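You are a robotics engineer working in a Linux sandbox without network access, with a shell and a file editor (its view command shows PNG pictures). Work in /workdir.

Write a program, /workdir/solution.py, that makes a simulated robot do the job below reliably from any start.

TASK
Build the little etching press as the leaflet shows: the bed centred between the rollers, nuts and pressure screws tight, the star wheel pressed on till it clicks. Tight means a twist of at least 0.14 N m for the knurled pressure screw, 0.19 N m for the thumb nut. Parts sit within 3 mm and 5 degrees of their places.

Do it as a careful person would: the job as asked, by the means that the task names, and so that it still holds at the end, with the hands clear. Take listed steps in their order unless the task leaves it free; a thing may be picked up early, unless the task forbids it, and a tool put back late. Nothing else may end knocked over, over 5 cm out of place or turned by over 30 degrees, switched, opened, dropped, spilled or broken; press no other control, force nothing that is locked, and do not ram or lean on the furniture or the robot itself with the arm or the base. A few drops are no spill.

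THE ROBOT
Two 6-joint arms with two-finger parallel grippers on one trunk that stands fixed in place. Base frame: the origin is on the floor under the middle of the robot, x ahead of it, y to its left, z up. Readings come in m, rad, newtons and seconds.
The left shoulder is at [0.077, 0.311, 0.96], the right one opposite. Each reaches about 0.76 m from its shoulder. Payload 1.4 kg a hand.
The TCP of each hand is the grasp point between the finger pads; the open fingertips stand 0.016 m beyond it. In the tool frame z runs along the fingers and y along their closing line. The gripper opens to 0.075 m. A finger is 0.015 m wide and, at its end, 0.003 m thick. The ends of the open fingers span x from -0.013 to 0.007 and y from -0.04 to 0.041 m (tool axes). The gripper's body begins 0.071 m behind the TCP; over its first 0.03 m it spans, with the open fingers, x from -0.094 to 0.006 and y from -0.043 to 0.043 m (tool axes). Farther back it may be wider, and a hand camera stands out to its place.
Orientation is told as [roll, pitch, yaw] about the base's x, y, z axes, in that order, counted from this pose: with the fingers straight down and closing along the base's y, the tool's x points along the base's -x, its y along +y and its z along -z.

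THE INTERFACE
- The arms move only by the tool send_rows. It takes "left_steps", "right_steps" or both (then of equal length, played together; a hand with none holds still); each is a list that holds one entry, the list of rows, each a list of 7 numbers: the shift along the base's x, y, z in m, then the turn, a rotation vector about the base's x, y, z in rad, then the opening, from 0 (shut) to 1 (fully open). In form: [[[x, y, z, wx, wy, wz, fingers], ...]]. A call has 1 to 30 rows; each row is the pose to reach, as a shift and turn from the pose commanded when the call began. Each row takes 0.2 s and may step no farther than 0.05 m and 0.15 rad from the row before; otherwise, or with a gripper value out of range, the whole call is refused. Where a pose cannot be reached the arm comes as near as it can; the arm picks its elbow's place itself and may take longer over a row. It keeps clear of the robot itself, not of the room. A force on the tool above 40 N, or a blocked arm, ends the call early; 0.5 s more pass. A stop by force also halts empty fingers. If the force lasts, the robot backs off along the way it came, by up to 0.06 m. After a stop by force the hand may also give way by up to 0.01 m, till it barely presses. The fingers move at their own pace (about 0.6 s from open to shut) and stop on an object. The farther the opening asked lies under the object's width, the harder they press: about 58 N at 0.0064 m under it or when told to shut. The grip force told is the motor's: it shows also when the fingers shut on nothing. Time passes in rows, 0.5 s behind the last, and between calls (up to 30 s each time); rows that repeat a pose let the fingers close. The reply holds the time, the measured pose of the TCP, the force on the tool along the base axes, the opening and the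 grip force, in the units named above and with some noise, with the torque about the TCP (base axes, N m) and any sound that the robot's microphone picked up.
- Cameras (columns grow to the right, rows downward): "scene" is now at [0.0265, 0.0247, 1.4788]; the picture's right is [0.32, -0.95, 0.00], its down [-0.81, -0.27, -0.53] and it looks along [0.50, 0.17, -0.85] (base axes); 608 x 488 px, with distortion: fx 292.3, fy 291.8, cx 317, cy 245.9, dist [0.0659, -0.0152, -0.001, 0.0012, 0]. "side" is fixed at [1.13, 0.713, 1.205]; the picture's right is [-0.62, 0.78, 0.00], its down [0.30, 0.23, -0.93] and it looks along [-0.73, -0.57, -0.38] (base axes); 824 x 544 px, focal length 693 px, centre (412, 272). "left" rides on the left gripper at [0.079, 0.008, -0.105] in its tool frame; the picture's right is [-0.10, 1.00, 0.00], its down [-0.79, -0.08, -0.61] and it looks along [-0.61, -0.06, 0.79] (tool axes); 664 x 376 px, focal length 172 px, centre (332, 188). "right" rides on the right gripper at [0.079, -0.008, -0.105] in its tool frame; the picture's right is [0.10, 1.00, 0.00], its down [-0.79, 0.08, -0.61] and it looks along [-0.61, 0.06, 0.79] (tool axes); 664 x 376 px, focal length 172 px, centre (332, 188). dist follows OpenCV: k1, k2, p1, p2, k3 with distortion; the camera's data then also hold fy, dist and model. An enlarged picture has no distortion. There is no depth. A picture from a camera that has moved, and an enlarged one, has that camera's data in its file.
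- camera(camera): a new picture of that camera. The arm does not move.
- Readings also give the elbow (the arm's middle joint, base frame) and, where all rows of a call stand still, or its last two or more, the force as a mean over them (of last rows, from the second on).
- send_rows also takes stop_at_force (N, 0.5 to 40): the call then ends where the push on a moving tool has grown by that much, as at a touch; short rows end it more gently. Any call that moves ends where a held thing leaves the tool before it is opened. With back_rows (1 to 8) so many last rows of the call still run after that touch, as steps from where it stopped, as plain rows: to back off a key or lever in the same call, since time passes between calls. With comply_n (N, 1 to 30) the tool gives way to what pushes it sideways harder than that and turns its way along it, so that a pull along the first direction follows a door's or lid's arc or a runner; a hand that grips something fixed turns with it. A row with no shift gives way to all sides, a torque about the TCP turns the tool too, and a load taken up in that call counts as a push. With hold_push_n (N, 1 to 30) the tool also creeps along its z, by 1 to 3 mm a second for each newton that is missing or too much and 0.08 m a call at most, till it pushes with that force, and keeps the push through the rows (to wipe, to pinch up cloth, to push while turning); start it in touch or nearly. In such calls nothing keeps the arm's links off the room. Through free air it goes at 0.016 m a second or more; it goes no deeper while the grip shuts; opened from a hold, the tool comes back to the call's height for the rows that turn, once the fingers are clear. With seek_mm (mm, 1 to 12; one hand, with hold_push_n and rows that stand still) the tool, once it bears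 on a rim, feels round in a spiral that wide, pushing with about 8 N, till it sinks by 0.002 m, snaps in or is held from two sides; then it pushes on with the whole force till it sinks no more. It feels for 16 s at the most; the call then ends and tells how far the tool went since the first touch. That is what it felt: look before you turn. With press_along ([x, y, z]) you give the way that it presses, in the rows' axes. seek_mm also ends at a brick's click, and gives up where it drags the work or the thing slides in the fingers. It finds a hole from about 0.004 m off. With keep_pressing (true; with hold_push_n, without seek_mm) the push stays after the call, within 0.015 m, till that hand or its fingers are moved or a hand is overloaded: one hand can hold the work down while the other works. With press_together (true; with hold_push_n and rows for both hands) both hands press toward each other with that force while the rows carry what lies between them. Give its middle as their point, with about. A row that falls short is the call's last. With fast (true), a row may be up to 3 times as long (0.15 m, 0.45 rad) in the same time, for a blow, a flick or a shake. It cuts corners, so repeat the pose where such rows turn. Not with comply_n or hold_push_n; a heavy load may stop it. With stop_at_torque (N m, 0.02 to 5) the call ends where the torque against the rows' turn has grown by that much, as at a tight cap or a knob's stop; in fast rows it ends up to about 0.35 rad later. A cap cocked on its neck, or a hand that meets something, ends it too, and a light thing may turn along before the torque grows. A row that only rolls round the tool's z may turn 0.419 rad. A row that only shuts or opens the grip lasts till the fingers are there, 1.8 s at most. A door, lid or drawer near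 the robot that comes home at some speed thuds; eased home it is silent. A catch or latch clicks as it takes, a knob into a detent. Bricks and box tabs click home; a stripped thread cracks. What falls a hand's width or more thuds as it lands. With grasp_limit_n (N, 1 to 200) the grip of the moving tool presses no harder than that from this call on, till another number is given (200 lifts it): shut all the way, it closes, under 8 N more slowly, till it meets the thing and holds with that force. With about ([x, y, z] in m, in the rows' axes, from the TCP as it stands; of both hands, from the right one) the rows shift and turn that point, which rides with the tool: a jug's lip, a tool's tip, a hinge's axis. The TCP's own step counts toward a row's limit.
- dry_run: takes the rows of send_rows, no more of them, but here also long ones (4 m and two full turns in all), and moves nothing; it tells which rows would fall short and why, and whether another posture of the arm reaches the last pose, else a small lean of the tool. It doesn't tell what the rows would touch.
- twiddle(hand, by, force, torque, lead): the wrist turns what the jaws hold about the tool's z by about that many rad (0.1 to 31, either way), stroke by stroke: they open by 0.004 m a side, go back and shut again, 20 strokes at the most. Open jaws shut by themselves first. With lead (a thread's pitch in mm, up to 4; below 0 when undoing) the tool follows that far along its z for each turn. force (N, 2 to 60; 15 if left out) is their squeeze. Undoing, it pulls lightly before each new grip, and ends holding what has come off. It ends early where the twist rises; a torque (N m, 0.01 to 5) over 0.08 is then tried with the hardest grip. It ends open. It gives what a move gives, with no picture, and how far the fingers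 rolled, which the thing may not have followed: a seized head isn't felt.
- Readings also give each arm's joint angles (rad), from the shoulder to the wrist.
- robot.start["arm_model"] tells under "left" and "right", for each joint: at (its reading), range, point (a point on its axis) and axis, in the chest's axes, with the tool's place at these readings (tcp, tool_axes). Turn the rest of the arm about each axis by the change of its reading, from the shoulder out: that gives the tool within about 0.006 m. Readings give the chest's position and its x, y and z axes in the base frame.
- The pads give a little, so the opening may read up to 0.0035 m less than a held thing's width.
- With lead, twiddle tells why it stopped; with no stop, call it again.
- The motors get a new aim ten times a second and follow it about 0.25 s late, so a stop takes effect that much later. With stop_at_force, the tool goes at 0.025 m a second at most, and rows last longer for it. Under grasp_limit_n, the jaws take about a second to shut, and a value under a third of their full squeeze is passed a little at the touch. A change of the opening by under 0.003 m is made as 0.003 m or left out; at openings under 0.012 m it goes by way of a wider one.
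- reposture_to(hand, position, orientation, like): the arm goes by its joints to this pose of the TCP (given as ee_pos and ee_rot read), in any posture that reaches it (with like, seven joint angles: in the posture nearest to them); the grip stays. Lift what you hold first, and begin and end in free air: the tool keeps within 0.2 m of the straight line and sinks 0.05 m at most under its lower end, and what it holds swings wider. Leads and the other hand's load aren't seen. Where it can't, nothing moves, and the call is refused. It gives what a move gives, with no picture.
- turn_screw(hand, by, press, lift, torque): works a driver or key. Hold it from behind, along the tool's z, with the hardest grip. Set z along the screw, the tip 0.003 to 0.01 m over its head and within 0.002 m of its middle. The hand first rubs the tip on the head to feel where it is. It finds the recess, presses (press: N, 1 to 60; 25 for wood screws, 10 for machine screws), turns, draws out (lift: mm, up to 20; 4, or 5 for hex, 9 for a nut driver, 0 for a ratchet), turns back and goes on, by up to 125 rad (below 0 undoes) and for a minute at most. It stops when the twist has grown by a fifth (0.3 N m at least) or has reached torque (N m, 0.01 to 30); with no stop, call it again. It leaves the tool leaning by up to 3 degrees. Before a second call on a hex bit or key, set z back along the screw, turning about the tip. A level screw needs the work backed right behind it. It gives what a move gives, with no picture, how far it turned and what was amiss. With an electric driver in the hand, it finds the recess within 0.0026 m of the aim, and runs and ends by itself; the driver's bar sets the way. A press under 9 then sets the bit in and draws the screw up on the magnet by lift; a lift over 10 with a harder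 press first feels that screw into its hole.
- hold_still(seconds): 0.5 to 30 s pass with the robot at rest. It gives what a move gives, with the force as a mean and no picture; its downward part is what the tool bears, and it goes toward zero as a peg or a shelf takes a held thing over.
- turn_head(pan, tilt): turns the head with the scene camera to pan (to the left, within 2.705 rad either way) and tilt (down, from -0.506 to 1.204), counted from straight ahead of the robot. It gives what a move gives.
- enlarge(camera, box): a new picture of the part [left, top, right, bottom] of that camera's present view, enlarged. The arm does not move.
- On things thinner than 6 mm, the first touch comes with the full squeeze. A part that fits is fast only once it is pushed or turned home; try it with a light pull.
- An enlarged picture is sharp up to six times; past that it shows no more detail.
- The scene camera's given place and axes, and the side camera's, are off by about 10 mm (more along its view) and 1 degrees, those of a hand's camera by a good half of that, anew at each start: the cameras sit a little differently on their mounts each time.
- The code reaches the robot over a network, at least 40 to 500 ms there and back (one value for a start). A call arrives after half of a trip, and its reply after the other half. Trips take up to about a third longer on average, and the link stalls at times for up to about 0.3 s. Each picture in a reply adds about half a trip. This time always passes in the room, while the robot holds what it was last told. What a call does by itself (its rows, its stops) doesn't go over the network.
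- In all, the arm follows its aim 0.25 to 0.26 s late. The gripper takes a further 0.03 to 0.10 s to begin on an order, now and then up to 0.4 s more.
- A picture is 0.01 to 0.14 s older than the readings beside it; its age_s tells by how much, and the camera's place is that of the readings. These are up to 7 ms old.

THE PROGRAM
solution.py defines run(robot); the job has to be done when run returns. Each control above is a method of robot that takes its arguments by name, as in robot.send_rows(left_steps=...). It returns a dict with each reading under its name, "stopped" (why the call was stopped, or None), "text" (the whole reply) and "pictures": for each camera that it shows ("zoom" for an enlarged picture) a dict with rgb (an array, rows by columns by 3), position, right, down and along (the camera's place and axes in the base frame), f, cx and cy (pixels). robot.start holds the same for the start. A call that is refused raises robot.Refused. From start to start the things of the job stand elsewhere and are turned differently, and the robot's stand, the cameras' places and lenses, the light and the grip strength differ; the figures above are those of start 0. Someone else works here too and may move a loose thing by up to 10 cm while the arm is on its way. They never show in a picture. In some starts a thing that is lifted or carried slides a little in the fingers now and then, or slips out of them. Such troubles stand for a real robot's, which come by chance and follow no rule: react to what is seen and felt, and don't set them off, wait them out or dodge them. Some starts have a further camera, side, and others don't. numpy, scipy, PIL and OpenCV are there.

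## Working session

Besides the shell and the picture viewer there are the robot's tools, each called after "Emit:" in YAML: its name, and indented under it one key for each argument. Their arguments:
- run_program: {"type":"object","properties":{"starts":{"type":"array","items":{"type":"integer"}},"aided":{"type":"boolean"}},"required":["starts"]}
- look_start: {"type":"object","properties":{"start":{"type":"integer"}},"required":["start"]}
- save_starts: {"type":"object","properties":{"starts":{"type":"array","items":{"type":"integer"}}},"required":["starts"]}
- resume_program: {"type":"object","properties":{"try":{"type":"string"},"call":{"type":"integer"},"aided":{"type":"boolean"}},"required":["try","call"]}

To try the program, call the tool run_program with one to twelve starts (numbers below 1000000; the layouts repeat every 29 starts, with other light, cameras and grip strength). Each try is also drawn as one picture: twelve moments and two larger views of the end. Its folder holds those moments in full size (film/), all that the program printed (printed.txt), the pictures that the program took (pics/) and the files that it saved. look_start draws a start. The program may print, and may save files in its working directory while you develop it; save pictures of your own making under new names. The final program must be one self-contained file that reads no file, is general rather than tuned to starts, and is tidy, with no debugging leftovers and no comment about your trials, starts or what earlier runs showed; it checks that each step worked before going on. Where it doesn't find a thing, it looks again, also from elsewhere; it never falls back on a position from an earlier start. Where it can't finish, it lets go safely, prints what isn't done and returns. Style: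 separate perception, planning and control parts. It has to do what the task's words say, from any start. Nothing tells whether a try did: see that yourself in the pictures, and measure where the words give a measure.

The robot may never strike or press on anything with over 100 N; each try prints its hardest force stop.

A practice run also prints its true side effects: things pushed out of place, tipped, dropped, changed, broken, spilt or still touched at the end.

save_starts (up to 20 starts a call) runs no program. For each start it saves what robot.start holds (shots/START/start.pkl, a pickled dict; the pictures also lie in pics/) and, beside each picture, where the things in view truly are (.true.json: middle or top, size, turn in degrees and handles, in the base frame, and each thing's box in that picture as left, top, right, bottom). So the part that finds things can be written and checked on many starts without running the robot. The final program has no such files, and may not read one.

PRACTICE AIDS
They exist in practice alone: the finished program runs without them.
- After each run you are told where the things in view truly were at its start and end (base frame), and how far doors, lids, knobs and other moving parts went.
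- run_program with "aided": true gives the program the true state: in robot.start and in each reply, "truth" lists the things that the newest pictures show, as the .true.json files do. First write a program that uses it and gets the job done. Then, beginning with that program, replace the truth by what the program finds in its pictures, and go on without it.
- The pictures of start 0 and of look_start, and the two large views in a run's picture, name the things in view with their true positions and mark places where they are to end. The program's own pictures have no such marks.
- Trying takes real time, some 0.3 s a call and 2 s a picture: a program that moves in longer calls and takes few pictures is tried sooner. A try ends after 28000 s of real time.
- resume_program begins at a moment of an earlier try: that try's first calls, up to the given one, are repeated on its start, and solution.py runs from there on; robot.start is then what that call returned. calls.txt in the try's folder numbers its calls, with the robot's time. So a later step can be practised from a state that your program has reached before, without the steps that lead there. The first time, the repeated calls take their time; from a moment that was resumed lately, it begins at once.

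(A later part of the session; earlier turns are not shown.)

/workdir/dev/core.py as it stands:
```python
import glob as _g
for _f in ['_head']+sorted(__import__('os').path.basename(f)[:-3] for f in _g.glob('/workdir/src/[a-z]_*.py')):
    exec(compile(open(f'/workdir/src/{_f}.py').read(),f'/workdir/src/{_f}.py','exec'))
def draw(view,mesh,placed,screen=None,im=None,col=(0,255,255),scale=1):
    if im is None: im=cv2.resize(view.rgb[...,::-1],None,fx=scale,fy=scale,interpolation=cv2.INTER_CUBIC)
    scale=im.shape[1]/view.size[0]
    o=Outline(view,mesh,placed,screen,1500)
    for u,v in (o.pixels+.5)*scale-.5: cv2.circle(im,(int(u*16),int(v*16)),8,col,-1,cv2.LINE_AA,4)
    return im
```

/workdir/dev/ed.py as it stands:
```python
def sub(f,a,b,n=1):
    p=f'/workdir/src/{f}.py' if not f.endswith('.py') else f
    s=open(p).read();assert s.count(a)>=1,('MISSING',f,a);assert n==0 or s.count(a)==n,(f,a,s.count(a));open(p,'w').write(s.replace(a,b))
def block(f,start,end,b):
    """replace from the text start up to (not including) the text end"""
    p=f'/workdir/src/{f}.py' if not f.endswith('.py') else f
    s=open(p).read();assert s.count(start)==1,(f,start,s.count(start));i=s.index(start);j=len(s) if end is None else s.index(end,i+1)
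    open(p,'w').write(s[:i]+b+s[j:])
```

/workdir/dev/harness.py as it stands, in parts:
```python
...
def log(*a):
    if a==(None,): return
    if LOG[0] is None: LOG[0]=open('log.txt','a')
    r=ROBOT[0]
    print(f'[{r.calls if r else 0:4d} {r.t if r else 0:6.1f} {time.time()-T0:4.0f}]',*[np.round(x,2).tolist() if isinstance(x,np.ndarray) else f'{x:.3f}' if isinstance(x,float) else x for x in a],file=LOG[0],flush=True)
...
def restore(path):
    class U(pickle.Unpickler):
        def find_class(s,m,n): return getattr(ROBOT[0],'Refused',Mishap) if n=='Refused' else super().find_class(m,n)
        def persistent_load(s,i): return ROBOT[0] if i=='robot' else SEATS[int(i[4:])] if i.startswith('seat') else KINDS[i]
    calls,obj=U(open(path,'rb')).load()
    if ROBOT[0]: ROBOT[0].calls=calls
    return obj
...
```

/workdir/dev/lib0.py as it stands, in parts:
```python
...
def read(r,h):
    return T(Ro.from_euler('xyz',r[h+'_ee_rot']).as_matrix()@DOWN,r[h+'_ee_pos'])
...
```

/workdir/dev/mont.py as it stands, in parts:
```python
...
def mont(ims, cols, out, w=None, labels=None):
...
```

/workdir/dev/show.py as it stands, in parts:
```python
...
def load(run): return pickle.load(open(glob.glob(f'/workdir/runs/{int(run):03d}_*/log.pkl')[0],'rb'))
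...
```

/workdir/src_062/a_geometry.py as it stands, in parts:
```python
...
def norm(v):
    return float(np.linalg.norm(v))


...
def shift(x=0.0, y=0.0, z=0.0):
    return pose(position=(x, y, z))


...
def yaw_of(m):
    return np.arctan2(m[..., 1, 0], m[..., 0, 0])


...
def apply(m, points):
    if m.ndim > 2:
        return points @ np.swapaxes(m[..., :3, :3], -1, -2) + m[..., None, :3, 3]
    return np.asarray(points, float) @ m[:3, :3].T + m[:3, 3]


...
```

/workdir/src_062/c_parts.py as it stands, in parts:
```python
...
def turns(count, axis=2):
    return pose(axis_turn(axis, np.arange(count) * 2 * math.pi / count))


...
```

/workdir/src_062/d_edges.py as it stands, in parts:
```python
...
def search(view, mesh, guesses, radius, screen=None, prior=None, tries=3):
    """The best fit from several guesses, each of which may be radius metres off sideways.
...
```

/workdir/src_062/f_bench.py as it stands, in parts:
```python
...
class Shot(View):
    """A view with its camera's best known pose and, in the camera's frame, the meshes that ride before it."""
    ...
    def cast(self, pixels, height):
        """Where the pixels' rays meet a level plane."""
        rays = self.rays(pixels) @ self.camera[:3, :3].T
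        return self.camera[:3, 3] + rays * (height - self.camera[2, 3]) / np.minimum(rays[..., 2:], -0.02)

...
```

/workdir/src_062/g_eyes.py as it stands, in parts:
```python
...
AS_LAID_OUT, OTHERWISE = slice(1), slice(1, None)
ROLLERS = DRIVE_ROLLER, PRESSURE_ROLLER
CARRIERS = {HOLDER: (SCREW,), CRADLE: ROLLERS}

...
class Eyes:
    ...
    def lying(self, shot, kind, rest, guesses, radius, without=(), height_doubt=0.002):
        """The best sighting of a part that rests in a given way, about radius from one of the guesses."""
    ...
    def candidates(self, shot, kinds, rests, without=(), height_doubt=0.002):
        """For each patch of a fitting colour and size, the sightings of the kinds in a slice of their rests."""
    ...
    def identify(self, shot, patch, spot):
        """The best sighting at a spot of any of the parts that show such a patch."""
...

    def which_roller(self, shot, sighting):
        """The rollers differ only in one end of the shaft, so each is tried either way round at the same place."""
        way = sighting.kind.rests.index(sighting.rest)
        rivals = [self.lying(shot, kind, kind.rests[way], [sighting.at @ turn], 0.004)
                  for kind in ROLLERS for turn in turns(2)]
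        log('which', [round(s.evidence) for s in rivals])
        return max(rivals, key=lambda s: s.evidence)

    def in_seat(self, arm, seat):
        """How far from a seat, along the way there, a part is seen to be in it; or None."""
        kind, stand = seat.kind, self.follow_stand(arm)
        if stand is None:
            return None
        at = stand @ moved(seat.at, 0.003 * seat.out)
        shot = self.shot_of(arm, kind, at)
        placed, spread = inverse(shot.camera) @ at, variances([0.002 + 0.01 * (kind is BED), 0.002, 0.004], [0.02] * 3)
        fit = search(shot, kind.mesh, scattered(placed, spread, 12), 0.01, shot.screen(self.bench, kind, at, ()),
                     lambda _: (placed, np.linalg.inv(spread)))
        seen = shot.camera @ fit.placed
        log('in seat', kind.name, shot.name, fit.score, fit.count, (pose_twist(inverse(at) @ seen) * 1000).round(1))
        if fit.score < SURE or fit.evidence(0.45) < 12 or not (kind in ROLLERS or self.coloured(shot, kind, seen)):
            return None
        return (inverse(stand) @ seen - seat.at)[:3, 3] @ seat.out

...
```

```bash
cd /workdir/dev; cat > u1.py <<'E'
import harness,core,json,os
from core import *
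os.makedirs('/tmp/u1',exist_ok=True);os.chdir('/tmp/u1');os.system('rm -rf log.txt ov')
def pic(path):
    d=json.load(open(path+'.json'));d['rgb']=cv2.imread(path+'.png')[...,::-1].copy();return d
if __name__=='__main__':
    b=harness.restore('/workdir/runs/063_start187/state_room.pkl');w=b.worker;eyes=w.eyes;bench=b.bench
    P='/workdir/runs/062_start187/pics/'
    R=[t for t in bench.things if t.kind in ROLLERS];bench.things=[t for t in bench.things if t.kind not in ROLLERS+(CRADLE,)]
    for n in ('069','074'):
        shot=Shot(pic(P+n+'_zoom'),'scene',w.calibration)
        print(n,shot.cast(shot.size/2,.765))
        for t in R:
            for d in ((0,0),(.004,0),(0,.004),(-.004,0),(0,-.004)):
                s=eyes.identify(shot,t.kind.patch,apply(t.at,t.kind.spot)+np.r_[d,0]);print(n,t.kind.name,'->',s.kind.name,round(s.score,2),round(s.evidence),(s.at[:3,3]*1000).round(),round(yaw_of(s.at)/DEG))
E
python u1.py; grep which /tmp/u1/log.txt | cut -c19-; tail -8 ../runs/062_start187/printed.txt; sed -n 62,110p ../runs/062_start187/calls.txt | tr '\n' ';'
```

```text
069 [0.49145967 0.50387048 0.765     ]
069 long drive roller -> long drive roller 0.85 125 [430. 462. 764.] 37
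069 long drive roller -> long drive roller 0.85 125 [430. 462. 764.] 37
069 long drive roller -> long drive roller 0.85 126 [430. 462. 764.] 37
069 long drive roller -> long drive roller 0.85 125 [430. 462. 764.] 37
069 long drive roller -> long drive roller 0.85 125 [430. 462. 764.] 37
069 short pressure roller -> short pressure roller 0.84 105 [491. 508. 764.] -143
069 short pressure roller -> short pressure roller 0.84 104 [491. 508. 764.] -143
069 short pressure roller -> short pressure roller 0.83 104 [491. 508. 764.] 37
069 short pressure roller -> short pressure roller 0.83 104 [491. 508. 764.] 37
069 short pressure roller -> short pressure roller 0.83 105 [491. 508. 764.] 37
074 [0.43754571 0.45065021 0.765     ]
074 long drive roller -> long drive roller 0.86 127 [430. 462. 764.] 37
074 long drive roller -> long drive roller 0.86 127 [430. 462. 764.] 37
074 long drive roller -> long drive roller 0.86 127 [430. 462. 764.] 37
074 long drive roller -> long drive roller 0.85 126 [430. 462. 764.] 37
074 long drive roller -> long drive roller 0.86 127 [430. 462. 764.] 37
074 short pressure roller -> short pressure roller 0.83 103 [491. 508. 764.] 37
074 short pressure roller -> short pressure roller 0.83 103 [491. 508. 764.] 37
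074 short pressure roller -> short pressure roller 0.83 103 [491. 508. 764.] 37
074 short pressure roller -> short pressure roller 0.83 103 [491. 508. 764.] 37
074 short pressure roller -> short pressure roller 0.83 102 [491. 508. 764.] 37
 which [125, 78, 98, 97]
 which [125, 78, 97, 96]
 which [126, 76, 97, 97]
 which [125, 77, 97, 97]
 which [125, 78, 98, 97]
 which [80, 79, 103, 105]
 which [80, 79, 102, 104]
 which [80, 79, 104, 100]
 which [81, 79, 104, 101]
 which [81, 79, 105, 101]
 which [127, 84, 105, 105]
 which [127, 84, 106, 105]
 which [127, 83, 105, 105]
 which [126, 83, 106, 103]
 which [127, 85, 106, 104]
 which [79, 82, 103, 100]
 which [79, 83, 103, 102]
 which [79, 83, 103, 102]
 which [79, 83, 103, 100]
 which [79, 82, 102, 102]
the star wheel is seen to be home, but no click was heard
the press is built
62 103.6 s enlarge;63 104.5 s enlarge;64 105.4 s enlarge;65 106.2 s enlarge;66 107.1 s enlarge;67 108.0 s enlarge;68 108.8 s enlarge;69 116.0 s send_rows;70 116.4 s enlarge;71 120.2 s send_rows;72 120.6 s enlarge;73 123.4 s send_rows;74 125.0 s send_rows;75 126.5 s send_rows;76 126.9 s enlarge;77 129.3 s send_rows;78 131.9 s send_rows;79 132.3 s enlarge;80 139.8 s send_rows;81 141.1 s send_rows;82 141.5 s enlarge;83 142.2 s enlarge;84 144.8 s send_rows;85 146.2 s send_rows;86 147.8 s send_rows;87 149.7 s send_rows;88 151.4 s send_rows;89 155.3 s send_rows;90 159.2 s send_rows;91 162.0 s send_rows;92 163.7 s send_rows;93 165.5 s send_rows;94 167.2 s send_rows;95 168.3 s send_rows;96 169.6 s send_rows;97 172.9 s send_rows;98 173.4 s enlarge;99 174.1 s enlarge;100 181.3 s send_rows;101 184.2 s send_rows;102 184.7 s enlarge;103 187.0 s send_rows;104 187.4 s enlarge;105 189.8 s send_rows;106 191.4 s send_rows;107 192.9 s send_rows;108 193.3 s enlarge;109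 195.1 s send_rows;110 197.6 s send_rows;
```

```bash
cd /workdir; for i in 086 088 093 097 101; do cat runs/062_start187/pics/${i}_zoom.json | tr -d ' \n'; echo; done; ls runs/063_start187/pics | grep json | tail -14 | head -6 | while read f; do echo -n "$f "; cat runs/063_start187/pics/$f | tr -d ' \n'; echo; done; grep -n -A5 "^def apart\|^def rotvec\|^def wrap\|^def yaw_of" src/a_geometry.py; grep -n -A22 "^class Rest" src/c_parts.py; grep -n -A14 "^def seating_turn" src/i_plans.py; for i in 061 062 063 064 065 067 068 069 070 074 083; do python - <<E
import json,numpy as np
d=json.load(open('runs/062_start187/pics/${i}_zoom.json'))
r=np.array(d['along'])+np.array(d['right'])*(304-d['cx'])/d['f']+np.array(d['down'])*(244-d['cy'])/d['f']
print('$i',d['f'],(np.array(d['position'])+r*(.765-d['position'][2])/r[2]).round(3))
E
done
```

```text
{"position":[0.3736,0.5399,0.8727],"right":[0.8594,0.5112,0.0087],"down":[0.2406,-0.4194,0.8754],"along":[0.4511,-0.7502,-0.4835],"f":287.9,"cx":373.2,"cy":314.0,"age_s":0.037}
{"position":[0.3602,0.5604,0.8597],"right":[0.8616,0.5074,0.0168],"down":[0.2317,-0.4225,0.8763],"along":[0.4517,-0.751,-0.4816],"f":279.8,"cx":390.7,"cy":305.1,"age_s":0.028}
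{"position":[0.3582,0.5625,0.8404],"right":[0.8562,0.5165,0.0125],"down":[0.2444,-0.4262,0.871],"along":[0.4552,-0.7426,-0.4911],"f":256.3,"cx":386.7,"cy":279.5,"age_s":0.026}
{"position":[0.358,0.5616,0.8785],"right":[0.8568,0.5157,0.0065],"down":[0.2486,-0.4239,0.8709],"along":[0.4519,-0.7445,-0.4914],"f":255.8,"cx":388.1,"cy":279.0,"age_s":0.035}
{"position":[0.5606,0.0249,0.9513],"right":[-0.8145,0.1953,-0.5464],"down":[-0.4069,0.4792,0.7777],"along":[0.4137,0.8557,-0.3108],"f":172.4,"cx":332.0,"cy":188.0,"age_s":0.042}
081_zoom.json {"position":[0.0313,0.0076,1.48],"right":[0.0982,-0.9952,0.0],"down":[-0.838,-0.0827,-0.5394],"along":[0.5368,0.053,-0.842],"f":1431.8,"cx":91.7,"cy":120.2,"age_s":0.039}
082_zoom.json {"position":[0.0313,0.0076,1.48],"right":[0.0982,-0.9952,0.0],"down":[-0.838,-0.0827,-0.5394],"along":[0.5368,0.053,-0.842],"f":1440.1,"cx":-194.6,"cy":440.9,"age_s":0.027}
083_zoom.json {"position":[0.0313,0.0076,1.48],"right":[0.0982,-0.9952,0.0],"down":[-0.838,-0.0827,-0.5394],"along":[0.5368,0.053,-0.842],"f":1435.9,"cx":968.7,"cy":234.6,"age_s":0.026}
086_zoom.json {"position":[0.3512,0.5587,0.8735],"right":[0.8507,0.5053,0.1446],"down":[0.1442,-0.4888,0.8604],"along":[0.5054,-0.7111,-0.4887],"f":284.7,"cx":365.7,"cy":310.5,"age_s":0.047}
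088_zoom.json {"position":[0.3482,0.5591,0.8595],"right":[0.8529,0.502,0.1432],"down":[0.1444,-0.4903,0.8595],"along":[0.5017,-0.7124,-0.4908],"f":323.6,"cx":355.7,"cy":287.2,"age_s":0.036}
090_zoom.json {"position":[0.348,0.5595,0.839],"right":[0.852,0.5037,0.1431],"down":[0.1433,-0.487,0.8616],"along":[0.5037,-0.7136,-0.4869],"f":323.6,"cx":346.1,"cy":258.7,"age_s":0.052}
18:def wrap(angle, period=2 * math.pi):
19-    return (angle + period / 2) % period - period / 2
20-
21-
22-def rot(vector):
23-    return cv2.Rodrigues(np.array(vector, float))[0]
--
26:def rotvec(matrix):
27-    return Rotation.from_matrix(matrix[:3, :3]).as_rotvec()
28-
29-
30-def axis_turn(axis, angle):
31-    """Rotation about the axis 0, 1 or 2; like most of what follows it also takes arrays."""
--
72:def yaw_of(m):
73-    return np.arctan2(m[..., 1, 0], m[..., 0, 0])
74-
75-
76-def inverse(m):
77-    back = np.swapaxes(m[..., :3, :3], -1, -2)
--
108:def apart(a, b):
109-    """The distance and the angle between poses."""
110-    cosine = ((a[..., :3, :3] * b[..., :3, :3]).sum((-1, -2)) - 1) / 2
111-    return np.linalg.norm(a[..., :3, 3] - b[..., :3, 3], axis=-1), np.arccos(np.clip(cosine, -1, 1))
112-
113-
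112:class Rest:
113-    """A way for a part to lie on the table, with the point spot of it over the place.
114-
115-    turn: from upright, in degrees. yaws: those worth trying. lift: by what bears it, in mm."""
116-
117-    def __init__(self, mesh, spot, turn, yaws, lift=0):
118-        self.turn, self.yaws, self.lift = np.array(turn) * DEG, np.array(yaws) * DEG, lift / 1000
119-        self.axes = rot(self.turn)
120-        x, y, z = self.axes @ spot
121-        self.at = pose(self.axes, (-x, -y, self.lift - (mesh.corners @ self.axes[2]).min()))
122-        self.height = z + self.at[2, 3]
123-
124-    def poses(self, place, yaws=None):
125-        return [flat_pose(*place, yaw) @ self.at for yaw in (self.yaws if yaws is None else yaws)]
126-
127-    def levelled(self, at):
128-        """The nearest pose in which the part lies exactly this way."""
129-        yaw = yaw_of(at[:3, :3] @ self.axes.T) if len(self.yaws) > 1 else 0
130-        return pose(rot_z(yaw) @ self.axes, at[:3, 3])
131-
132-
133-class Kind:
134-    """What is known of a sort of part.
120:def seating_turn(bench, chain, seat, grip):
121-    """Of the turns in which a held part may sit the easiest, or None; for a thread, with room to turn it on."""
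122-    kind, grasps = seat.kind, seat.kind.alike @ inverse(grip)
123-    reach = np.clip(chain.margin(chain.joints(bench.stand @ seat.at @ grasps)), 0, 0.2)
124-    eases = seating_ease(bench, chain, seat, grasps)
125-    eases += 0.1 * reach * (eases > 0)
126-    if kind in (NUT, SCREW):
127-        eases = eases * (1 + np.min([np.roll(eases, k) for k in range(1, 5)], 0))
128-    log('bring ease', float(eases.max()))
129-    return kind.alike[middling(eases)] if eases.any() else None
130-
131-
132-def merits(grasps):
133-    """Of two ways to hold a part, that near its middle and with the more upright fingers is the better."""
134-    off = np.linalg.norm(apply(grasps, PINCH[None])[:, 0, :2], axis=1)
061 1202.8 [0.676 0.135 0.765]
062 697.4 [0.441 0.067 0.765]
063 657.4 [ 0.444 -0.381  0.765]
064 738.7 [0.444 0.45  0.765]
065 1431.8 [0.477 0.276 0.765]
067 1442.9 [0.667 0.483 0.765]
068 1440.1 [0.689 0.286 0.765]
069 1438.7 [0.485 0.478 0.765]
070 1430.4 [ 0.54  -0.074  0.765]
074 1435.9 [0.431 0.426 0.765]
083 1437.3 [0.449 0.434 0.765]
```

```bash
cd /workdir/dev; cat > u2.py <<'E'
from u1 import *
import time
b=harness.restore('/workdir/runs/063_start187/state_room.pkl');w=b.worker;eyes=w.eyes;bench=b.bench
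P='/workdir/runs/062_start187/pics/'
R=[t for t in bench.things if t.kind in ROLLERS];bench.things=[t for t in bench.things if t.kind not in ROLLERS+(CRADLE,)]
over=Shot(pic(P+'064_zoom'),'scene',w.calibration)
for s in eyes.candidates(over,ROLLERS,AS_LAID_OUT): print('overview',s.kind.name,round(s.score,2),round(s.evidence),(s.at[:3,3]*1000).round(),round(yaw_of(s.at)/DEG),(apply(s.at,s.kind.spot)*1000).round())
shot=Shot(pic(P+'074_zoom'),'scene',w.calibration)
for t in R:
  for d in (-36,-30,-24,-18,-12,0,12,18,24,30):
    t0=time.time();s=eyes.identify(shot,t.kind.patch,apply(t.at,t.kind.spot+[0,d/1000,0]));print(d,t.kind.name,'->',s.kind.name,round(s.score,2),round(s.evidence),(s.at[:3,3]*1000).round(),round(yaw_of(s.at)/DEG),'%.1fs'%(time.time()-t0))
E
python u2.py; grep -n "stop\|reposture" ../runs/062_start190/calls.txt; tail -50 ../runs/062_start190/calls.txt | tr '\n' ';'
```

```text
overview long drive roller 0.71 39 [490. 507. 766.] 37 [490. 507. 774.]
overview long drive roller 0.65 32 [444. 441. 766.] -143 [444. 441. 774.]
overview short pressure roller 0.82 52 [490. 506. 766.] 37 [490. 506. 774.]
overview short pressure roller 0.79 51 [429. 461. 765.] 37 [429. 461. 773.]
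-36 long drive roller -> long drive roller 0.61 48 [444. 442. 765.] -143 1.2s
-30 long drive roller -> long drive roller 0.61 49 [444. 442. 765.] -143 1.1s
-24 long drive roller -> long drive roller 0.61 49 [444. 442. 765.] -143 1.1s
-18 long drive roller -> long drive roller 0.86 127 [430. 462. 764.] 37 0.4s
-12 long drive roller -> long drive roller 0.86 127 [430. 462. 764.] 37 0.4s
0 long drive roller -> long drive roller 0.86 127 [430. 462. 764.] 37 0.4s
12 long drive roller -> long drive roller 0.86 127 [430. 462. 764.] 37 0.4s
18 long drive roller -> long drive roller 0.86 127 [430. 462. 764.] 37 0.4s
24 long drive roller -> short pressure roller 0.39 -16 [395. 456. 765.] -142 1.1s
30 long drive roller -> long drive roller 0.48 10 [421. 473. 765.] 37 1.2s
-36 short pressure roller -> long drive roller 0.44 -4 [483. 532. 755.] 37 1.1s
-30 short pressure roller -> short pressure roller 0.41 -10 [480. 523. 763.] 37 1.1s
-24 short pressure roller -> long drive roller 0.35 -30 [465. 507. 763.] -144 1.3s
-18 short pressure roller -> short pressure roller 0.83 103 [491. 508. 764.] 37 0.5s
-12 short pressure roller -> short pressure roller 0.83 104 [491. 508. 764.] 37 0.5s
0 short pressure roller -> short pressure roller 0.83 103 [491. 508. 764.] 37 0.4s
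12 short pressure roller -> short pressure roller 0.83 103 [491. 508. 764.] 37 0.4s
18 short pressure roller -> short pressure roller 0.83 104 [491. 508. 764.] 37 0.4s
24 short pressure roller -> short pressure roller 0.52 18 [506. 499. 756.] -143 1.1s
30 short pressure roller -> short pressure roller 0.52 18 [506. 499. 756.] 37 1.3s
1:1 0.9 s reposture_to
2:2 1.9 s reposture_to
457:457 777.6 s reposture_to
458:458 778.6 s reposture_to
1064 2014.8 s enlarge;1065 2016.9 s send_rows;1066 2017.2 s enlarge;1067 2019.4 s send_rows;1068 2020.8 s send_rows;1069 2022.2 s send_rows;1070 2023.6 s send_rows;1071 2025.0 s send_rows;1072 2025.3 s enlarge;1073 2026.9 s send_rows;1074 2028.5 s send_rows;1075 2030.9 s send_rows;1076 2031.2 s enlarge;1077 2038.3 s send_rows;1078 2039.3 s send_rows;1079 2045.7 s send_rows;1080 2047.7 s send_rows;1081 2049.7 s send_rows;1082 2050.0 s enlarge;1083 2050.7 s enlarge;1084 2053.0 s send_rows;1085 2054.4 s send_rows;1086 2055.8 s send_rows;1087 2057.2 s send_rows;1088 2058.6 s send_rows;1089 2060.0 s send_rows;1090 2060.3 s enlarge;1091 2062.3 s send_rows;1092 2063.7 s send_rows;1093 2065.5 s send_rows;1094 2067.3 s send_rows;1095 2067.6 s enlarge;1096 2070.2 s send_rows;1097 2071.8 s send_rows;1098 2073.8 s send_rows;1099 2075.4 s send_rows;1100 2077.4 s send_rows;1101 2079.1 s send_rows;1102 2081.1 s send_rows;1103 2082.7 s send_rows;1104 2084.3 s send_rows;1105 2085.9 s send_rows;1106 2087.9 s send_rows;1107 2088.9 s send_rows;1108 2090.1 s send_rows;1109 2092.1 s send_rows;1110 2098.6 s send_rows;1111 2104.0 s send_rows;1112 2104.2 s enlarge;1113 2104.9 s enlarge;
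```

```bash
cd /workdir; sed -n 86,119p src/i_plans.py; sed -n 132,330p src/i_plans.py
```

```text
def alike_grasps(part, grasps):
    """Tool poses in the part's frame: a row for each way to hold it, a column for each turn that is alike."""
    return part.alike[None] @ grasps[:, None]


def resting_ease(room, chain, at, grasps, opening):
    """How easily a hand takes a part from a pose on the table, or leaves it there, by each of the grasps."""
    tools = at @ grasps
    eases = room.ease(chain, tools, opening, PICK_HOVER * EZ)
    good = eases > BLIND_EASE
    if good.any():
        eases[good] = np.where(room.blinds(tools[good]), BLIND_EASE + 0.1 * eases[good], eases[good])
    return eases


def picking_ease(room, chain, thing, grasps, opening):
    """The same for a loose part, which may have been measured a little too low."""
    sunk = max(room.table + thing.rest.at[2, 3] - thing.rest.lift - thing.at[2, 3], 0)
    return resting_ease(room, chain, moved(thing.at, sunk * EZ), grasps, opening)


def seating_ease(bench, chain, seat, grasps):
    out = bench.stand[:3, :3] @ seat.out
    return bench.room().ease(chain, moved(bench.stand @ seat.at, out * seat.fall) @ grasps,
                             seat.kind.width + RELEASE_SPARE, out * (seat.hover - seat.fall))


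def easiest_seat(bench, arm, seats):
    """Of the seats the one to which an arm most easily brings what it holds, or None."""
    eases = {seat: seating_ease(bench, arm.chain, seat, seat.kind.alike @ inverse(arm.grip)).max()
             for seat in seats if seat.kind is arm.held.kind}
    return max((seat for seat in eases if eases[seat] > FEASIBLE), key=eases.get, default=None)


def merits(grasps):
    """Of two ways to hold a part, that near its middle and with the more upright fingers is the better."""
    off = np.linalg.norm(apply(grasps, PINCH[None])[:, 0, :2], axis=1)
    return 1 - 6 * (off - off.min()) - 0.3 * np.abs(np.arccos(-grasps[:, 2, 2]) - 15 * DEG)


def jointly(*eases):
    least = np.min(eases, 0)
    return (least > FEASIBLE) * (least + 0.2 * np.mean(eases, 0))


def middling(eases):
    """The index of the best of a ring of values; of equal ones, that with the best neighbours."""
    around = sum(np.roll(eases, k) / (1 + abs(k)) for k in range(-4, 5))
    return int((eases + 0.02 * around).argmax())


class Transfer:
    """One hand takes a thing by a grasp, and brings it to a seat or else to a spot on the table.

    opening: that of the fingers, for a grasp that is only a makeshift."""

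    def __init__(self, worth, hand, thing, grasp, seat=None, spot=None, opening=None):
        self.worth, self.hand, self.thing, self.grasp, self.seat, self.spot = worth, hand, thing, grasp, seat, spot
        self.makeshift, self.opening = opening is not None, opening or thing.kind.opening


def best_of(transfers):
    return max((t for t in transfers if t.worth > 0), key=lambda t: t.worth, default=None)


def direct_transfer(bench, chains, seats):
    """The easiest way to fill one of the seats without putting the part down between, or None."""
    kind, options = seats[0].kind, []
    grasps = alike_grasps(kind, kind.grasps)
    for hand, chain in chains.items():
        puts = [seating_ease(bench, chain, seat, grasps).max(1) for seat in seats]
        for thing in bench.loose(kind) if np.max(puts) > FEASIBLE else ():
            take = picking_ease(bench.room(), chain, thing, grasps, kind.opening)
            for seat, put in zip(seats, puts):
                worth = jointly(take.max(1), put) * merits(kind.grasps)
                k = worth.argmax()
                options.append(Transfer(worth[k], hand, thing, grasps[k, middling(take[k])], seat))
    return best_of(options)


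def regrasp(bench, chains, thing, at):
    """The easiest way to take hold of a fitted part that is at a pose, or None."""
    kind, options = thing.kind, []
    grasps = alike_grasps(kind, kind.grasps)
    for hand, chain in chains.items():
        take = resting_ease(bench.room([thing]), chain, at, grasps, kind.opening)
        worth = jointly(take.max(1)) * merits(kind.grasps)
        k = worth.argmax()
        options.append(Transfer(worth[k], hand, thing, grasps[k, middling(take[k])]))
    return best_of(options)


def free_spots(bench, thing, rest, count=24, inset=0.01):
    """Poses, well spread over the ground that the kit covers, in which the thing would rest clear of all else."""
    kind, room = thing.kind, bench.room([thing])
    grid = np.array([(x, y, bench.table) for x in np.arange(0.2, 0.66, 0.02) for y in np.arange(-0.4, 0.6, 0.02)])
    grid = grid[(bench.depths(grid) > inset) & (room.gap(grid[:, None], min(kind.radius, 0.035)) > 0.025)]
    chosen = [int(np.linalg.norm(grid - [0.36, bench.stand[1, 3], bench.table], axis=1).argmin())] if len(grid) else []
    while 0 < len(chosen) < min(count, len(grid)):
        chosen.append(int(np.linalg.norm(grid[:, None] - grid[chosen], axis=2).min(1).argmax()))
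    balls, yaws = solid_balls(kind.solids), np.arange(0, rest.yaws.max() + 0.01, 30 * DEG)
    spots = [spot for place in grid[chosen] for spot in rest.poses(place, yaws)]
    return [spot for spot in spots if room.gap(apply(spot, balls[:, :3]), balls[:, 3]) > 0.015]


def aside_spot(bench, chain, thing, grasp, width):
    """The spot at which a hand most easily leaves what it holds; for want of a better, where that came from."""
    spots, room = [thing.at] + free_spots(bench, thing, thing.kind.on_table), bench.room()
    eases = [resting_ease(room, chain, spot, thing.alike @ grasp, width + RELEASE_SPARE).max() for spot in spots]
    eases[0] *= 0.01 if thing.kind is SCREW else 1
    return spots[int(np.argmax(eases))]


def leaving_pose(room, chain, spot, grasps, width):
    """The tool pose that leaves a part at a spot or, if the hand can't get so low, a little above it; or None."""
    for at in moved(spot, np.array([0, 0.002, 0.005, 0.01, 0.02])[:, None] * EZ):
        eases = resting_ease(room, chain, at, grasps, width + RELEASE_SPARE)
        if eases.any():
            return at @ grasps[middling(eases)]
    return None


def best_few(worths, count=10):
    order = np.argsort(-worths)
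    good = order[worths[order] > 0]
    return good[::max(1, len(good) // count)] if len(good) > 3 * count else good[:count]


def holds(thing):
    """The ways to take a part from the table, the proper one first: the grasps and, for a makeshift, the opening."""
    return [(thing.kind.grasps, None)] + (FALLEN_GRASPS if thing.fallen else MAKESHIFT_GRASPS).get(thing.kind, [])


def promise(room, sequels, spot, opening):
    """How well a part can be taken on from a spot. sequels: by chain, the grasps that lead on and their eases."""
    return max(((jointly(resting_ease(room, chain, spot, grasps, opening).max(1), eases) * merits(grasps[:, 0])).max()
                for chain, (grasps, eases) in sequels.items() if len(eases)), default=0)


def shifting_transfer(bench, chains, spots, prospect):
    """The best way to bring one of some parts to one of its spots, which a function rates; or None."""
    options = []
    ways = sorted(((*way, thing) for thing in spots for way in holds(thing)), key=lambda way: way[1] is not None)
    for (singles, wide, thing), chain in itertools.product(ways, chains.values()):
        if wide and best_of(options) and best_of(options).worth > 0.5:
            break
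        room, grasps, opening = bench.room([thing]), alike_grasps(thing, singles), wide or thing.kind.opening
        take = picking_ease(room, chain, thing, grasps, opening)
        rows = best_few(jointly(take.max(1)) * merits(singles))
        for spot in spots[thing] if len(rows) else ():
            leave = resting_ease(room, chain, spot, grasps[rows], opening).max(1)
            worth = jointly(take[rows].max(1), leave) * merits(singles)[rows] * (0.6 if wide else 1)
            if worth.max() > 0:
                k = rows[worth.argmax()]
                worth = worth.max() * prospect(thing, spot) * (1 - 0.3 * apart(spot, thing.at)[0])
                options.append(Transfer(worth, chain.hand, thing, grasps[k, middling(take[k])], None, spot, wide))
    return best_of(options)


def staging_transfer(bench, chains, seats, things=None, later=None):
    """A way to move a part to where, on the bench as it is later, some hand can take it for a seat; or None."""
    kind, later, sequels = seats[0].kind, later or bench, {}
    grasps = alike_grasps(kind, kind.grasps)
    for chain in chains.values():
        put = np.max([seating_ease(later, chain, seat, grasps).max(1) for seat in seats], 0)
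        rows = best_few(jointly(put) * merits(kind.grasps))
        sequels[chain] = grasps[rows], put[rows]
    spots = {thing: free_spots(bench, thing, kind.on_table) for thing in things or bench.loose(kind)}
    return shifting_transfer(bench, chains, spots,
                             lambda thing, spot: promise(later.room([thing]), sequels, spot, kind.opening))


def turning_transfer(bench, chains, thing, lift):
    """A way to turn a fallen part till it tips the right way and let it go lift (mm) above the table or, failing that,
    to lay it where a hand can do so; or None."""
    kind, room, (singles, opening) = thing.kind, bench.room([thing]), FALLEN_GRASPS[thing.kind][0]
    angle = max(norm(thing.rest.turn) / DEG - ODD_RIGHTING_TURNS.get(thing.rest, RIGHTING_TURN), 0)
    landing = Rest(kind.mesh, kind.spot, angle * unit(thing.rest.turn), range(360), lift)
    grasps, spots = alike_grasps(thing, singles), free_spots(bench, thing, landing, 12, 0.04)
    grasps = grasps[np.all([(grasps[..., :3, 2] @ rest.axes[2]).min(1) < 0 for rest in (thing.rest, landing)], 0)]
    options, sequels = [], {}
    for chain in chains.values() if spots and len(grasps) else ():
        leaves = np.array([resting_ease(room, chain, spot, grasps, opening).max(1) for spot in spots])
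        take, leave = picking_ease(room, chain, thing, grasps, opening), leaves.max(0)
        worth = jointly(take.max(1), leave)
        k = worth.argmax()
        spot = spots[int(np.argmax(leaves[:, k] - 0.5 * apart(np.array(spots), thing.at)[0]))]
        options.append(Transfer(worth[k], chain.hand, thing, grasps[k, middling(take[k])], None, spot, opening))
        sequels[chain] = grasps[leave > FEASIBLE], leave[leave > FEASIBLE]
    log('righting', angle, lift, 'now' if best_of(options) else 'later')
    return best_of(options) or shifting_transfer(bench, chains, {thing: free_spots(bench, thing, thing.rest, 12, 0.04)},
                                                 lambda _, spot: promise(room, sequels, spot, opening))


def righting_transfer(bench, chains, seats, things=None):
    """The next move toward standing a fallen part up again, or None."""
    fallen = [thing for thing in things or bench.loose(seats[0].kind) if thing.fallen]
    plans = (turning_transfer(bench, chains, thing, lift) for lift in (0, 12, 24) for thing in fallen)
    return next(filter(None, plans), None)


def foreseen(bench, kind, stand):
    """The bench as it will be, with the stand at a pose, when it is a kind's turn."""
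    earlier = PARTS[:PARTS.index(kind)]
    fitted = [Thing(other, seat.at, True) for other in earlier for seat in SEATS_OF[other]]
    return Sketch(bench, stand, [t for t in bench.things if t.kind not in earlier] + fitted)


def taking_ease(room, chains, thing):
    return max(picking_ease(room, chain, thing, alike_grasps(thing, singles), wide or thing.kind.opening).max()
               for chain in chains.values() for singles, wide in holds(thing))


def hemmed_in(bench, chains, thing):
    """Whether it is the press that keeps the hands from a loose part."""
    free = taking_ease(bench.room([thing, STAND] + bench.fitted()), chains, thing)
    return taking_ease(bench.room([thing]), chains, thing) < min(0.7 * free, 0.35)


def roomier_stand(bench, chains, thing):
    """The nearest pose to either side in which the stand lets a hand at a loose part."""
    balls, others = solid_balls(STAND.solids), bench.room([STAND] + bench.fitted())
    stands = [bench.stand @ shift(y=y / 100) for y in range(-10, 11) if abs(y) > 1]
    stands = [bench.stand] + [at for at in stands if others.gap(apply(at, balls[:, :3]), balls[:, 3]) > 0.003]
    eases = [taking_ease(Sketch(bench, at, bench.things).room([thing]), chains, thing) for at in stands]
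    return stands[int(np.argmax(np.minimum(eases, 0.45) - apart(np.array(stands), bench.stand)[0]))]


def relay_transfer(bench, chains, seats):
    """For the left screw, which only the left hand can reach: the right hand stands it in the right bridge."""
    return direct_transfer(bench, chains, [RIGHT_SCREW]) if seats == [LEFT_SCREW] else None
```

```bash
cd /workdir; sed -n 436,470p runs/062_start190/calls.txt | sed 's/send_rows/R/;s/enlarge/E/;s/ s / /' | tr '\n' ';'; python - <<'E'
import glob,sys,os
sys.path.insert(0,'dev');from mont import mont
L=open('runs/062_start190/calls.txt').read().split('\n')
n=sum('enlarge' in l for l in L[:457])
F=sorted(glob.glob('runs/062_start190/pics/*_zoom.png'),key=lambda p:int(os.path.basename(p).split('_')[0]))
S=F[n-6:n+3]
G=sorted(glob.glob('runs/062_start198/pics/*_zoom.png'),key=lambda p:int(os.path.basename(p).split('_')[0]))
S+=G[-4:-1]
mont(S,3,'dev/v/a.png',440,[os.path.basename(p) for p in S])
E
```

```text
436 728.2 R;437 731.4 R;438 731.7 E;439 735.9 R;440 739.1 R;441 739.4 E;442 743.7 R;443 746.9 R;444 747.2 E;445 751.5 R;446 754.7 R;447 755.0 E;448 759.2 R;449 762.4 R;450 762.7 E;451 766.9 R;452 770.1 R;453 770.4 E;454 773.0 R;455 774.8 R;456 776.6 R;457 777.6 reposture_to;458 778.6 reposture_to;459 780.8 R;460 781.1 E;461 782.7 R;462 784.7 R;463 786.1 R;464 787.5 R;465 788.9 R;466 790.3 R;467 791.7 R;468 793.1 R;469 795.1 R;470 795.4 E;
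```

View /workdir/dev/v/a.png

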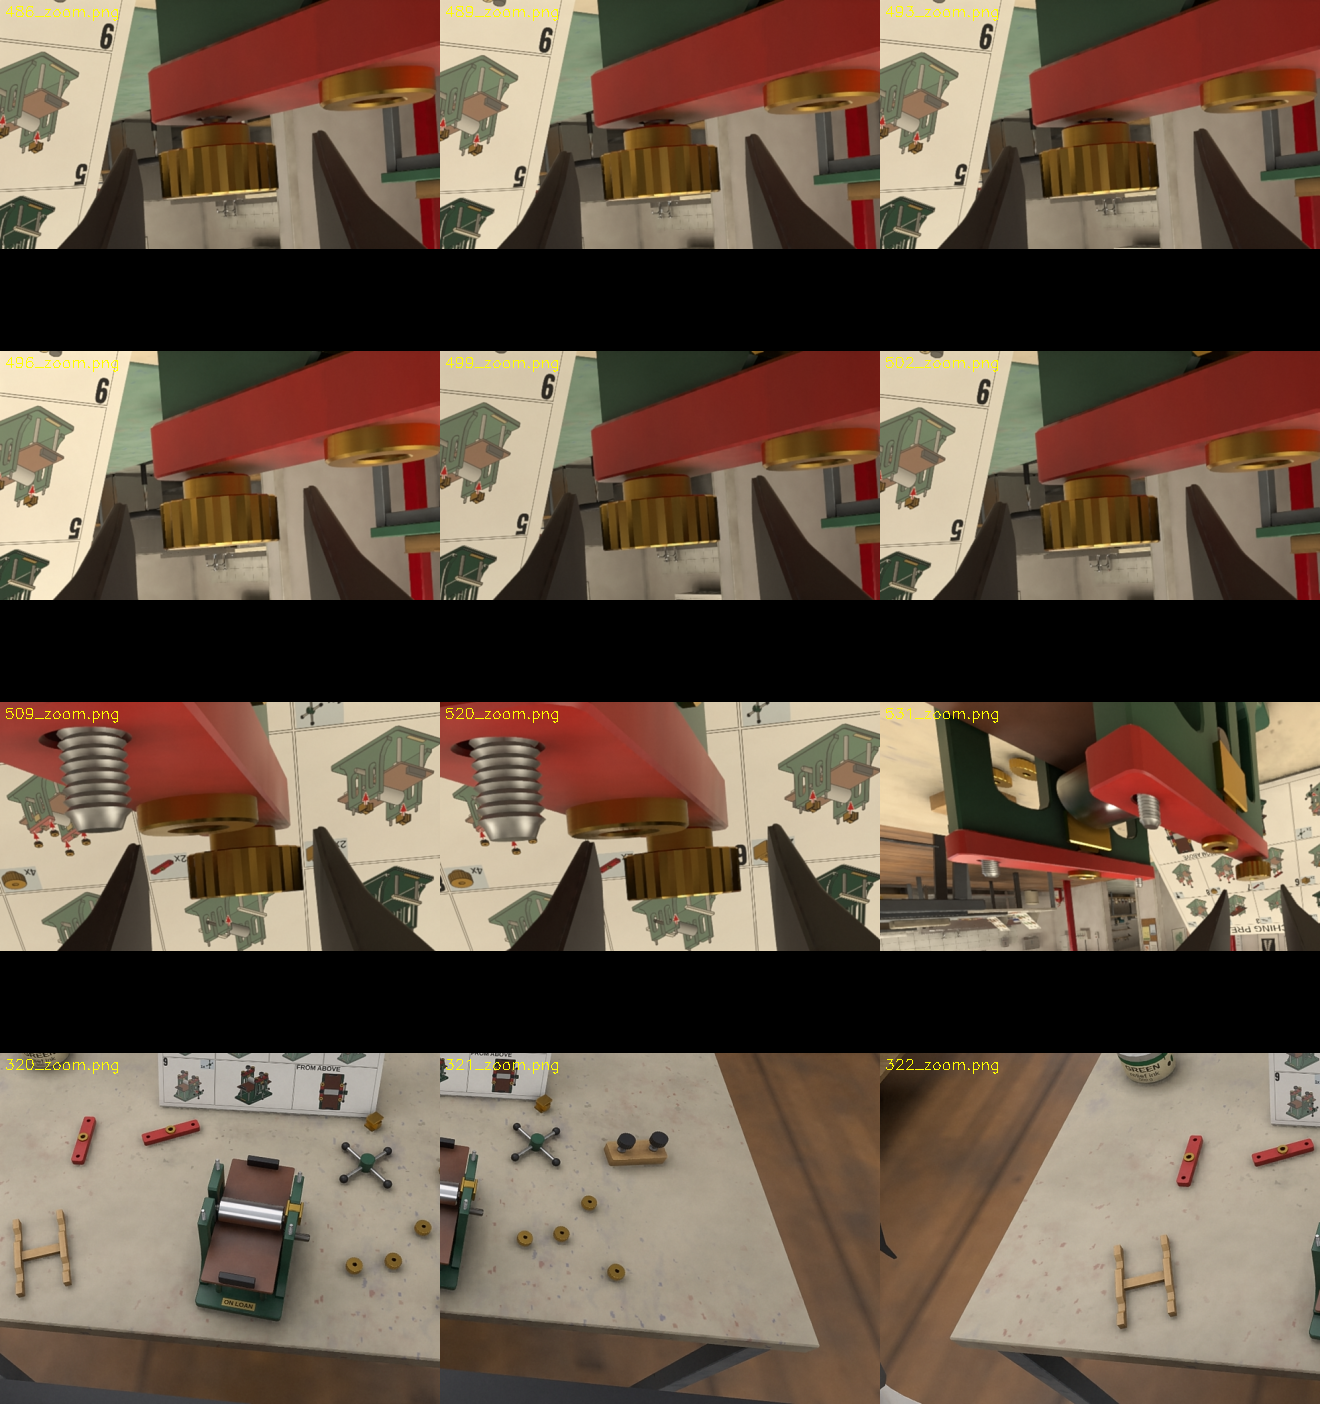

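```bash
cd /workdir/dev; python - <<'E'
from ed import *
block('g_eyes','    def which_roller(self','    def in_seat(self','''    def which_roller(self, shot, sighting):
        """The rollers differ only in one end of the shaft, so each is tried either way round, both with its body
        and with either of its ends where the sighting has them."""
        way = sighting.kind.rests.index(sighting.rest)
        places = [sighting.at @ shift(y=along) for along in (0, -DRIVE_END, DRIVE_END)]
        rivals = [self.lying(shot, kind, kind.rests[way], [at @ turn for at in places], 0.004)
                  for kind in ROLLERS for turn in turns(2)]
        log('which', [round(s.evidence) for s in rivals])
        return max(rivals, key=lambda s: s.evidence)

''')
sub('g_eyes','ROLLERS = DRIVE_ROLLER, PRESSURE_ROLLER\n','ROLLERS, DRIVE_END = (DRIVE_ROLLER, PRESSURE_ROLLER), 0.024\n')
E
python u2.py; sed -n 330,352p ../src/i_plans.py; cat p5.py; cat layouts.py; grep -h -B1 -A1 "TRANSFER long" ../runs/0[56]*/log.txt | head -0; python - <<'E'
import glob,re,ast,numpy as np
D=[]
for f in glob.glob('/workdir/runs/0[56]*/log.txt'):
    last=None
    for l in open(f):
        if 'ADDED long drive' in l: last=np.array(ast.literal_eval(re.findall(r'\[[^\]]*\]',l)[1]))
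        if 'take 0.022' in l and last is not None and cur is not None: D.append(np.linalg.norm(cur-last));last=None
        if re.search(r'lying \d+ (left|right) long drive',l): cur=np.array(ast.literal_eval(re.findall(r'\[[^\]]*\]',l)[1]))
        elif 'TRANSFER' in l: cur=None
print(len(D),np.sort(D)[-8:].round(1),np.median(D))
E
```

```text
overview long drive roller 0.71 39 [490. 507. 766.] 37 [490. 507. 774.]
overview long drive roller 0.65 32 [444. 441. 766.] -143 [444. 441. 774.]
overview short pressure roller 0.82 52 [490. 506. 766.] 37 [490. 506. 774.]
overview short pressure roller 0.79 51 [429. 461. 765.] 37 [429. 461. 773.]
-36 long drive roller -> long drive roller 0.86 129 [430. 462. 764.] 37 1.4s
-30 long drive roller -> long drive roller 0.86 129 [430. 462. 764.] 37 1.4s
-24 long drive roller -> long drive roller 0.86 129 [430. 462. 765.] 37 1.4s
-18 long drive roller -> long drive roller 0.86 127 [430. 462. 764.] 37 0.7s
-12 long drive roller -> long drive roller 0.86 127 [430. 462. 764.] 37 0.7s
0 long drive roller -> long drive roller 0.86 127 [430. 462. 764.] 37 0.7s
12 long drive roller -> long drive roller 0.86 127 [430. 462. 764.] 37 0.7s
18 long drive roller -> long drive roller 0.86 127 [430. 462. 764.] 37 0.7s
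24 long drive roller -> long drive roller 0.42 -11 [417. 450. 766.] -144 1.3s
30 long drive roller -> long drive roller 0.86 129 [430. 462. 764.] 37 1.2s
-36 short pressure roller -> short pressure roller 0.83 102 [494. 512. 758.] 38 1.3s
-30 short pressure roller -> short pressure roller 0.83 103 [491. 508. 764.] 37 1.2s
-24 short pressure roller -> short pressure roller 0.49 10 [474. 494. 763.] -142 1.4s
-18 short pressure roller -> short pressure roller 0.83 103 [491. 508. 764.] 37 0.6s
-12 short pressure roller -> short pressure roller 0.83 104 [491. 508. 764.] 37 0.6s
0 short pressure roller -> short pressure roller 0.83 103 [491. 508. 764.] 37 0.7s
12 short pressure roller -> short pressure roller 0.83 103 [491. 508. 764.] 37 0.7s
18 short pressure roller -> short pressure roller 0.83 104 [491. 508. 764.] 37 0.6s
24 short pressure roller -> short pressure roller 0.84 105 [494. 511. 759.] -142 1.2s
30 short pressure roller -> short pressure roller 0.84 105 [494. 511. 759.] -142 1.3s

def next_transfer(bench, chains, seats):
    """The plainest way to get a part for one of the seats on its way, or None."""
    plans = direct_transfer, relay_transfer, staging_transfer, righting_transfer
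    return next(filter(None, (plan(bench, chains, seats) for plan in plans)), None)


def clearing_transfer(bench, chains, seats):
    """A way to move another small part that keeps the hands from the one that is wanted, or None."""
    wanted = bench.loose(seats[0].kind)
    others = [other for kind in SMALL_PARTS for other in bench.loose(kind) if other not in wanted]
    others.sort(key=lambda other: min(apart(other.at, thing.at)[0] for thing in wanted) - other.kind.radius)
    if not next_transfer(Sketch(bench, bench.stand, [t for t in bench.things if t not in others[:2]]), chains, seats):
        return None
    kind = others[0].kind
    return staging_transfer(bench, chains, SEATS_OF[kind], others[:1], foreseen(bench, kind, bench.stand))


def heading(tool):
    """The direction, seen from above, in which the fingers of a leaning hand point."""
    return math.atan2(-tool[0, 1], tool[1, 1])


"""planner coverage for fallen parts: p5.py KIND REST N"""
from p4 import *
import core
core.log=lambda *a:None
def land(kind,spot):
    """ideal physics"""
    z=spot[2,:3];a=math.acos(np.clip(z[2],-1,1))/DEG
    if kind is BLOCK:
        if abs(z[1])>abs(z[0]): r=0 if a<24 else 3
        else: r=0 if a<17 else 1 if a<46 else 2
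    elif kind is NUT: r=0 if a<33 else 1 if a<68 else 2 if a<112 else 3
    elif kind is BRIDGE: r=0 if a<55 else 1 if a<116 else 2
    elif kind is WHEEL: r=0 if a<80 else 1
    elif kind is SCREW: r=1 if a<80 else 2 if a<105 else 3
    rest=kind.rests[r];p=apply(spot,kind.spot);yaw=yaw_of(spot[:3,:3]@rest.axes.T) if len(rest.yaws)>1 else 0
    return rest.poses((p[0],p[1],.74),[yaw])[0],rest
def trial(kind,r,seed):
    rng=np.random.default_rng(seed);b0=bench_of(int(rng.integers(29)));b=foreseen(b0,kind,b0.stand)
    seats=SEATS_OF[kind];L=b.loose(kind);k=rng.integers(len(L));t=L[k]
    seat=seats[rng.integers(len(seats))]
    for o in L:
        if o is not t: b.things.remove(o)
    src=t.at[:3,3].copy();balls=solid_balls(kind.solids);rest=kind.rests[r]
    while True:
        p=src+(b.stand[:3,3]-src)*rng.uniform(0,.7)+rng.normal(0,.05,3);p[2]=.74
        at=rest.poses(p,[rng.uniform(0,6.28)*(len(rest.yaws)>1)])[0]
        if b.room([t]).gap(apply(at,balls[:,:3]),balls[:,3])>.002 and p[0]>.22: break
    t.at,t.rest=at,rest;line=f'{seed} ({p[0]:.2f},{p[1]:.2f}) y{yaw_of(at[:3,:3]@rest.axes.T)/DEG:.0f}';t0=time.time()
    for n in range(7):
        tr=next_transfer(b,CH,[seat]) or clearing_transfer(b,CH,[seat])
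        if tr is None:
            if hemmed_in(b,CH,t) and 'slide' not in line:
                b.stand=roomier_stand(b,CH,t);line+=' slide';continue
            break
        line+=f' {tr.hand[0]}{"*"*tr.makeshift}{tr.worth:.1f}'
        if tr.seat: return True,line+f' ok {time.time()-t0:.0f}s',n
        if tr.thing is t: t.at,t.rest=land(kind,tr.spot);line+=f'>{kind.rests.index(t.rest)}'
        else: tr.thing.at=tr.spot;line+='(other)'
    return False,line+f' FAIL {time.time()-t0:.0f}s',n
if __name__=='__main__':
    kind=globals()[sys.argv[1]]
    for r in map(int,sys.argv[2].split(',')):
        t0=time.time();res=[trial(kind,r,s) for s in range(int(sys.argv[3]))]
        print(kind.name,r,sum(x[0] for x in res),'/',len(res),'moves %.1f'%np.mean([x[2] for x in res if x[0]]),'%.0fs each'%((time.time()-t0)/len(res)))
        for ok,l,_ in res:
            if not ok or len(sys.argv)>4: print('   ',l)
        sys.stdout.flush()
from core import *; import json,glob
KIND={'press stand':STAND,'long drive roller':DRIVE_ROLLER,'short pressure roller':PRESSURE_ROLLER,'press bed':BED,'bearing block':BLOCK,'bridge':BRIDGE,'knurled pressure screw':SCREW,'thumb nut':NUT,'star wheel':WHEEL,'roller cradle':CRADLE,'screw holder':HOLDER}
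def from_truth(T):
    out=[];cr=[t for t in T if t['name']=='roller cradle'];sc=[t for t in T if 'pressure screw' in t['name']]
    ro=[t for t in T if t['name'].endswith(' roller')]
    for t in T:
        k=KIND.get(t['name']);x,y,z=t['centre'];a=t['yaw']*DEG
        if k is None or k is HOLDER: continue
        if k is STAND: m=flat_pose(x,y,.74,a%math.pi-math.pi/2)
        elif k.axis==1:
            a=wrap(cr[0]['yaw']*DEG+math.pi/2,math.pi) if cr else 0;m=flat_pose(x,y,z,a)@shift(*-k.middle)
        elif k is SCREW: m=flat_pose(x,y,.742,0)
        else: m=flat_pose(x,y,.74,a+math.pi/2)
        out.append((k,m))
    if len(sc)==2:
        a,b=(np.array(t['centre']) for t in sc);out.append((HOLDER,flat_pose(*(a+b)[:2]/2,.74,math.atan2(*(a-b)[1::-1]))))
    return out
def layout(s):
    T=[]
    for f in sorted(glob.glob(f'/workdir/shots/{s%29}/pics/*.true.json')):
        T+=[t for t in json.load(open(f))['things'] if not any(u['name']==t['name'] and u['centre']==t['centre'] for u in T)]
    return from_truth(T)
67 [5.8 5.9 6.  6.1 6.2 6.3 6.6 6.6] 4.159579305651005
```

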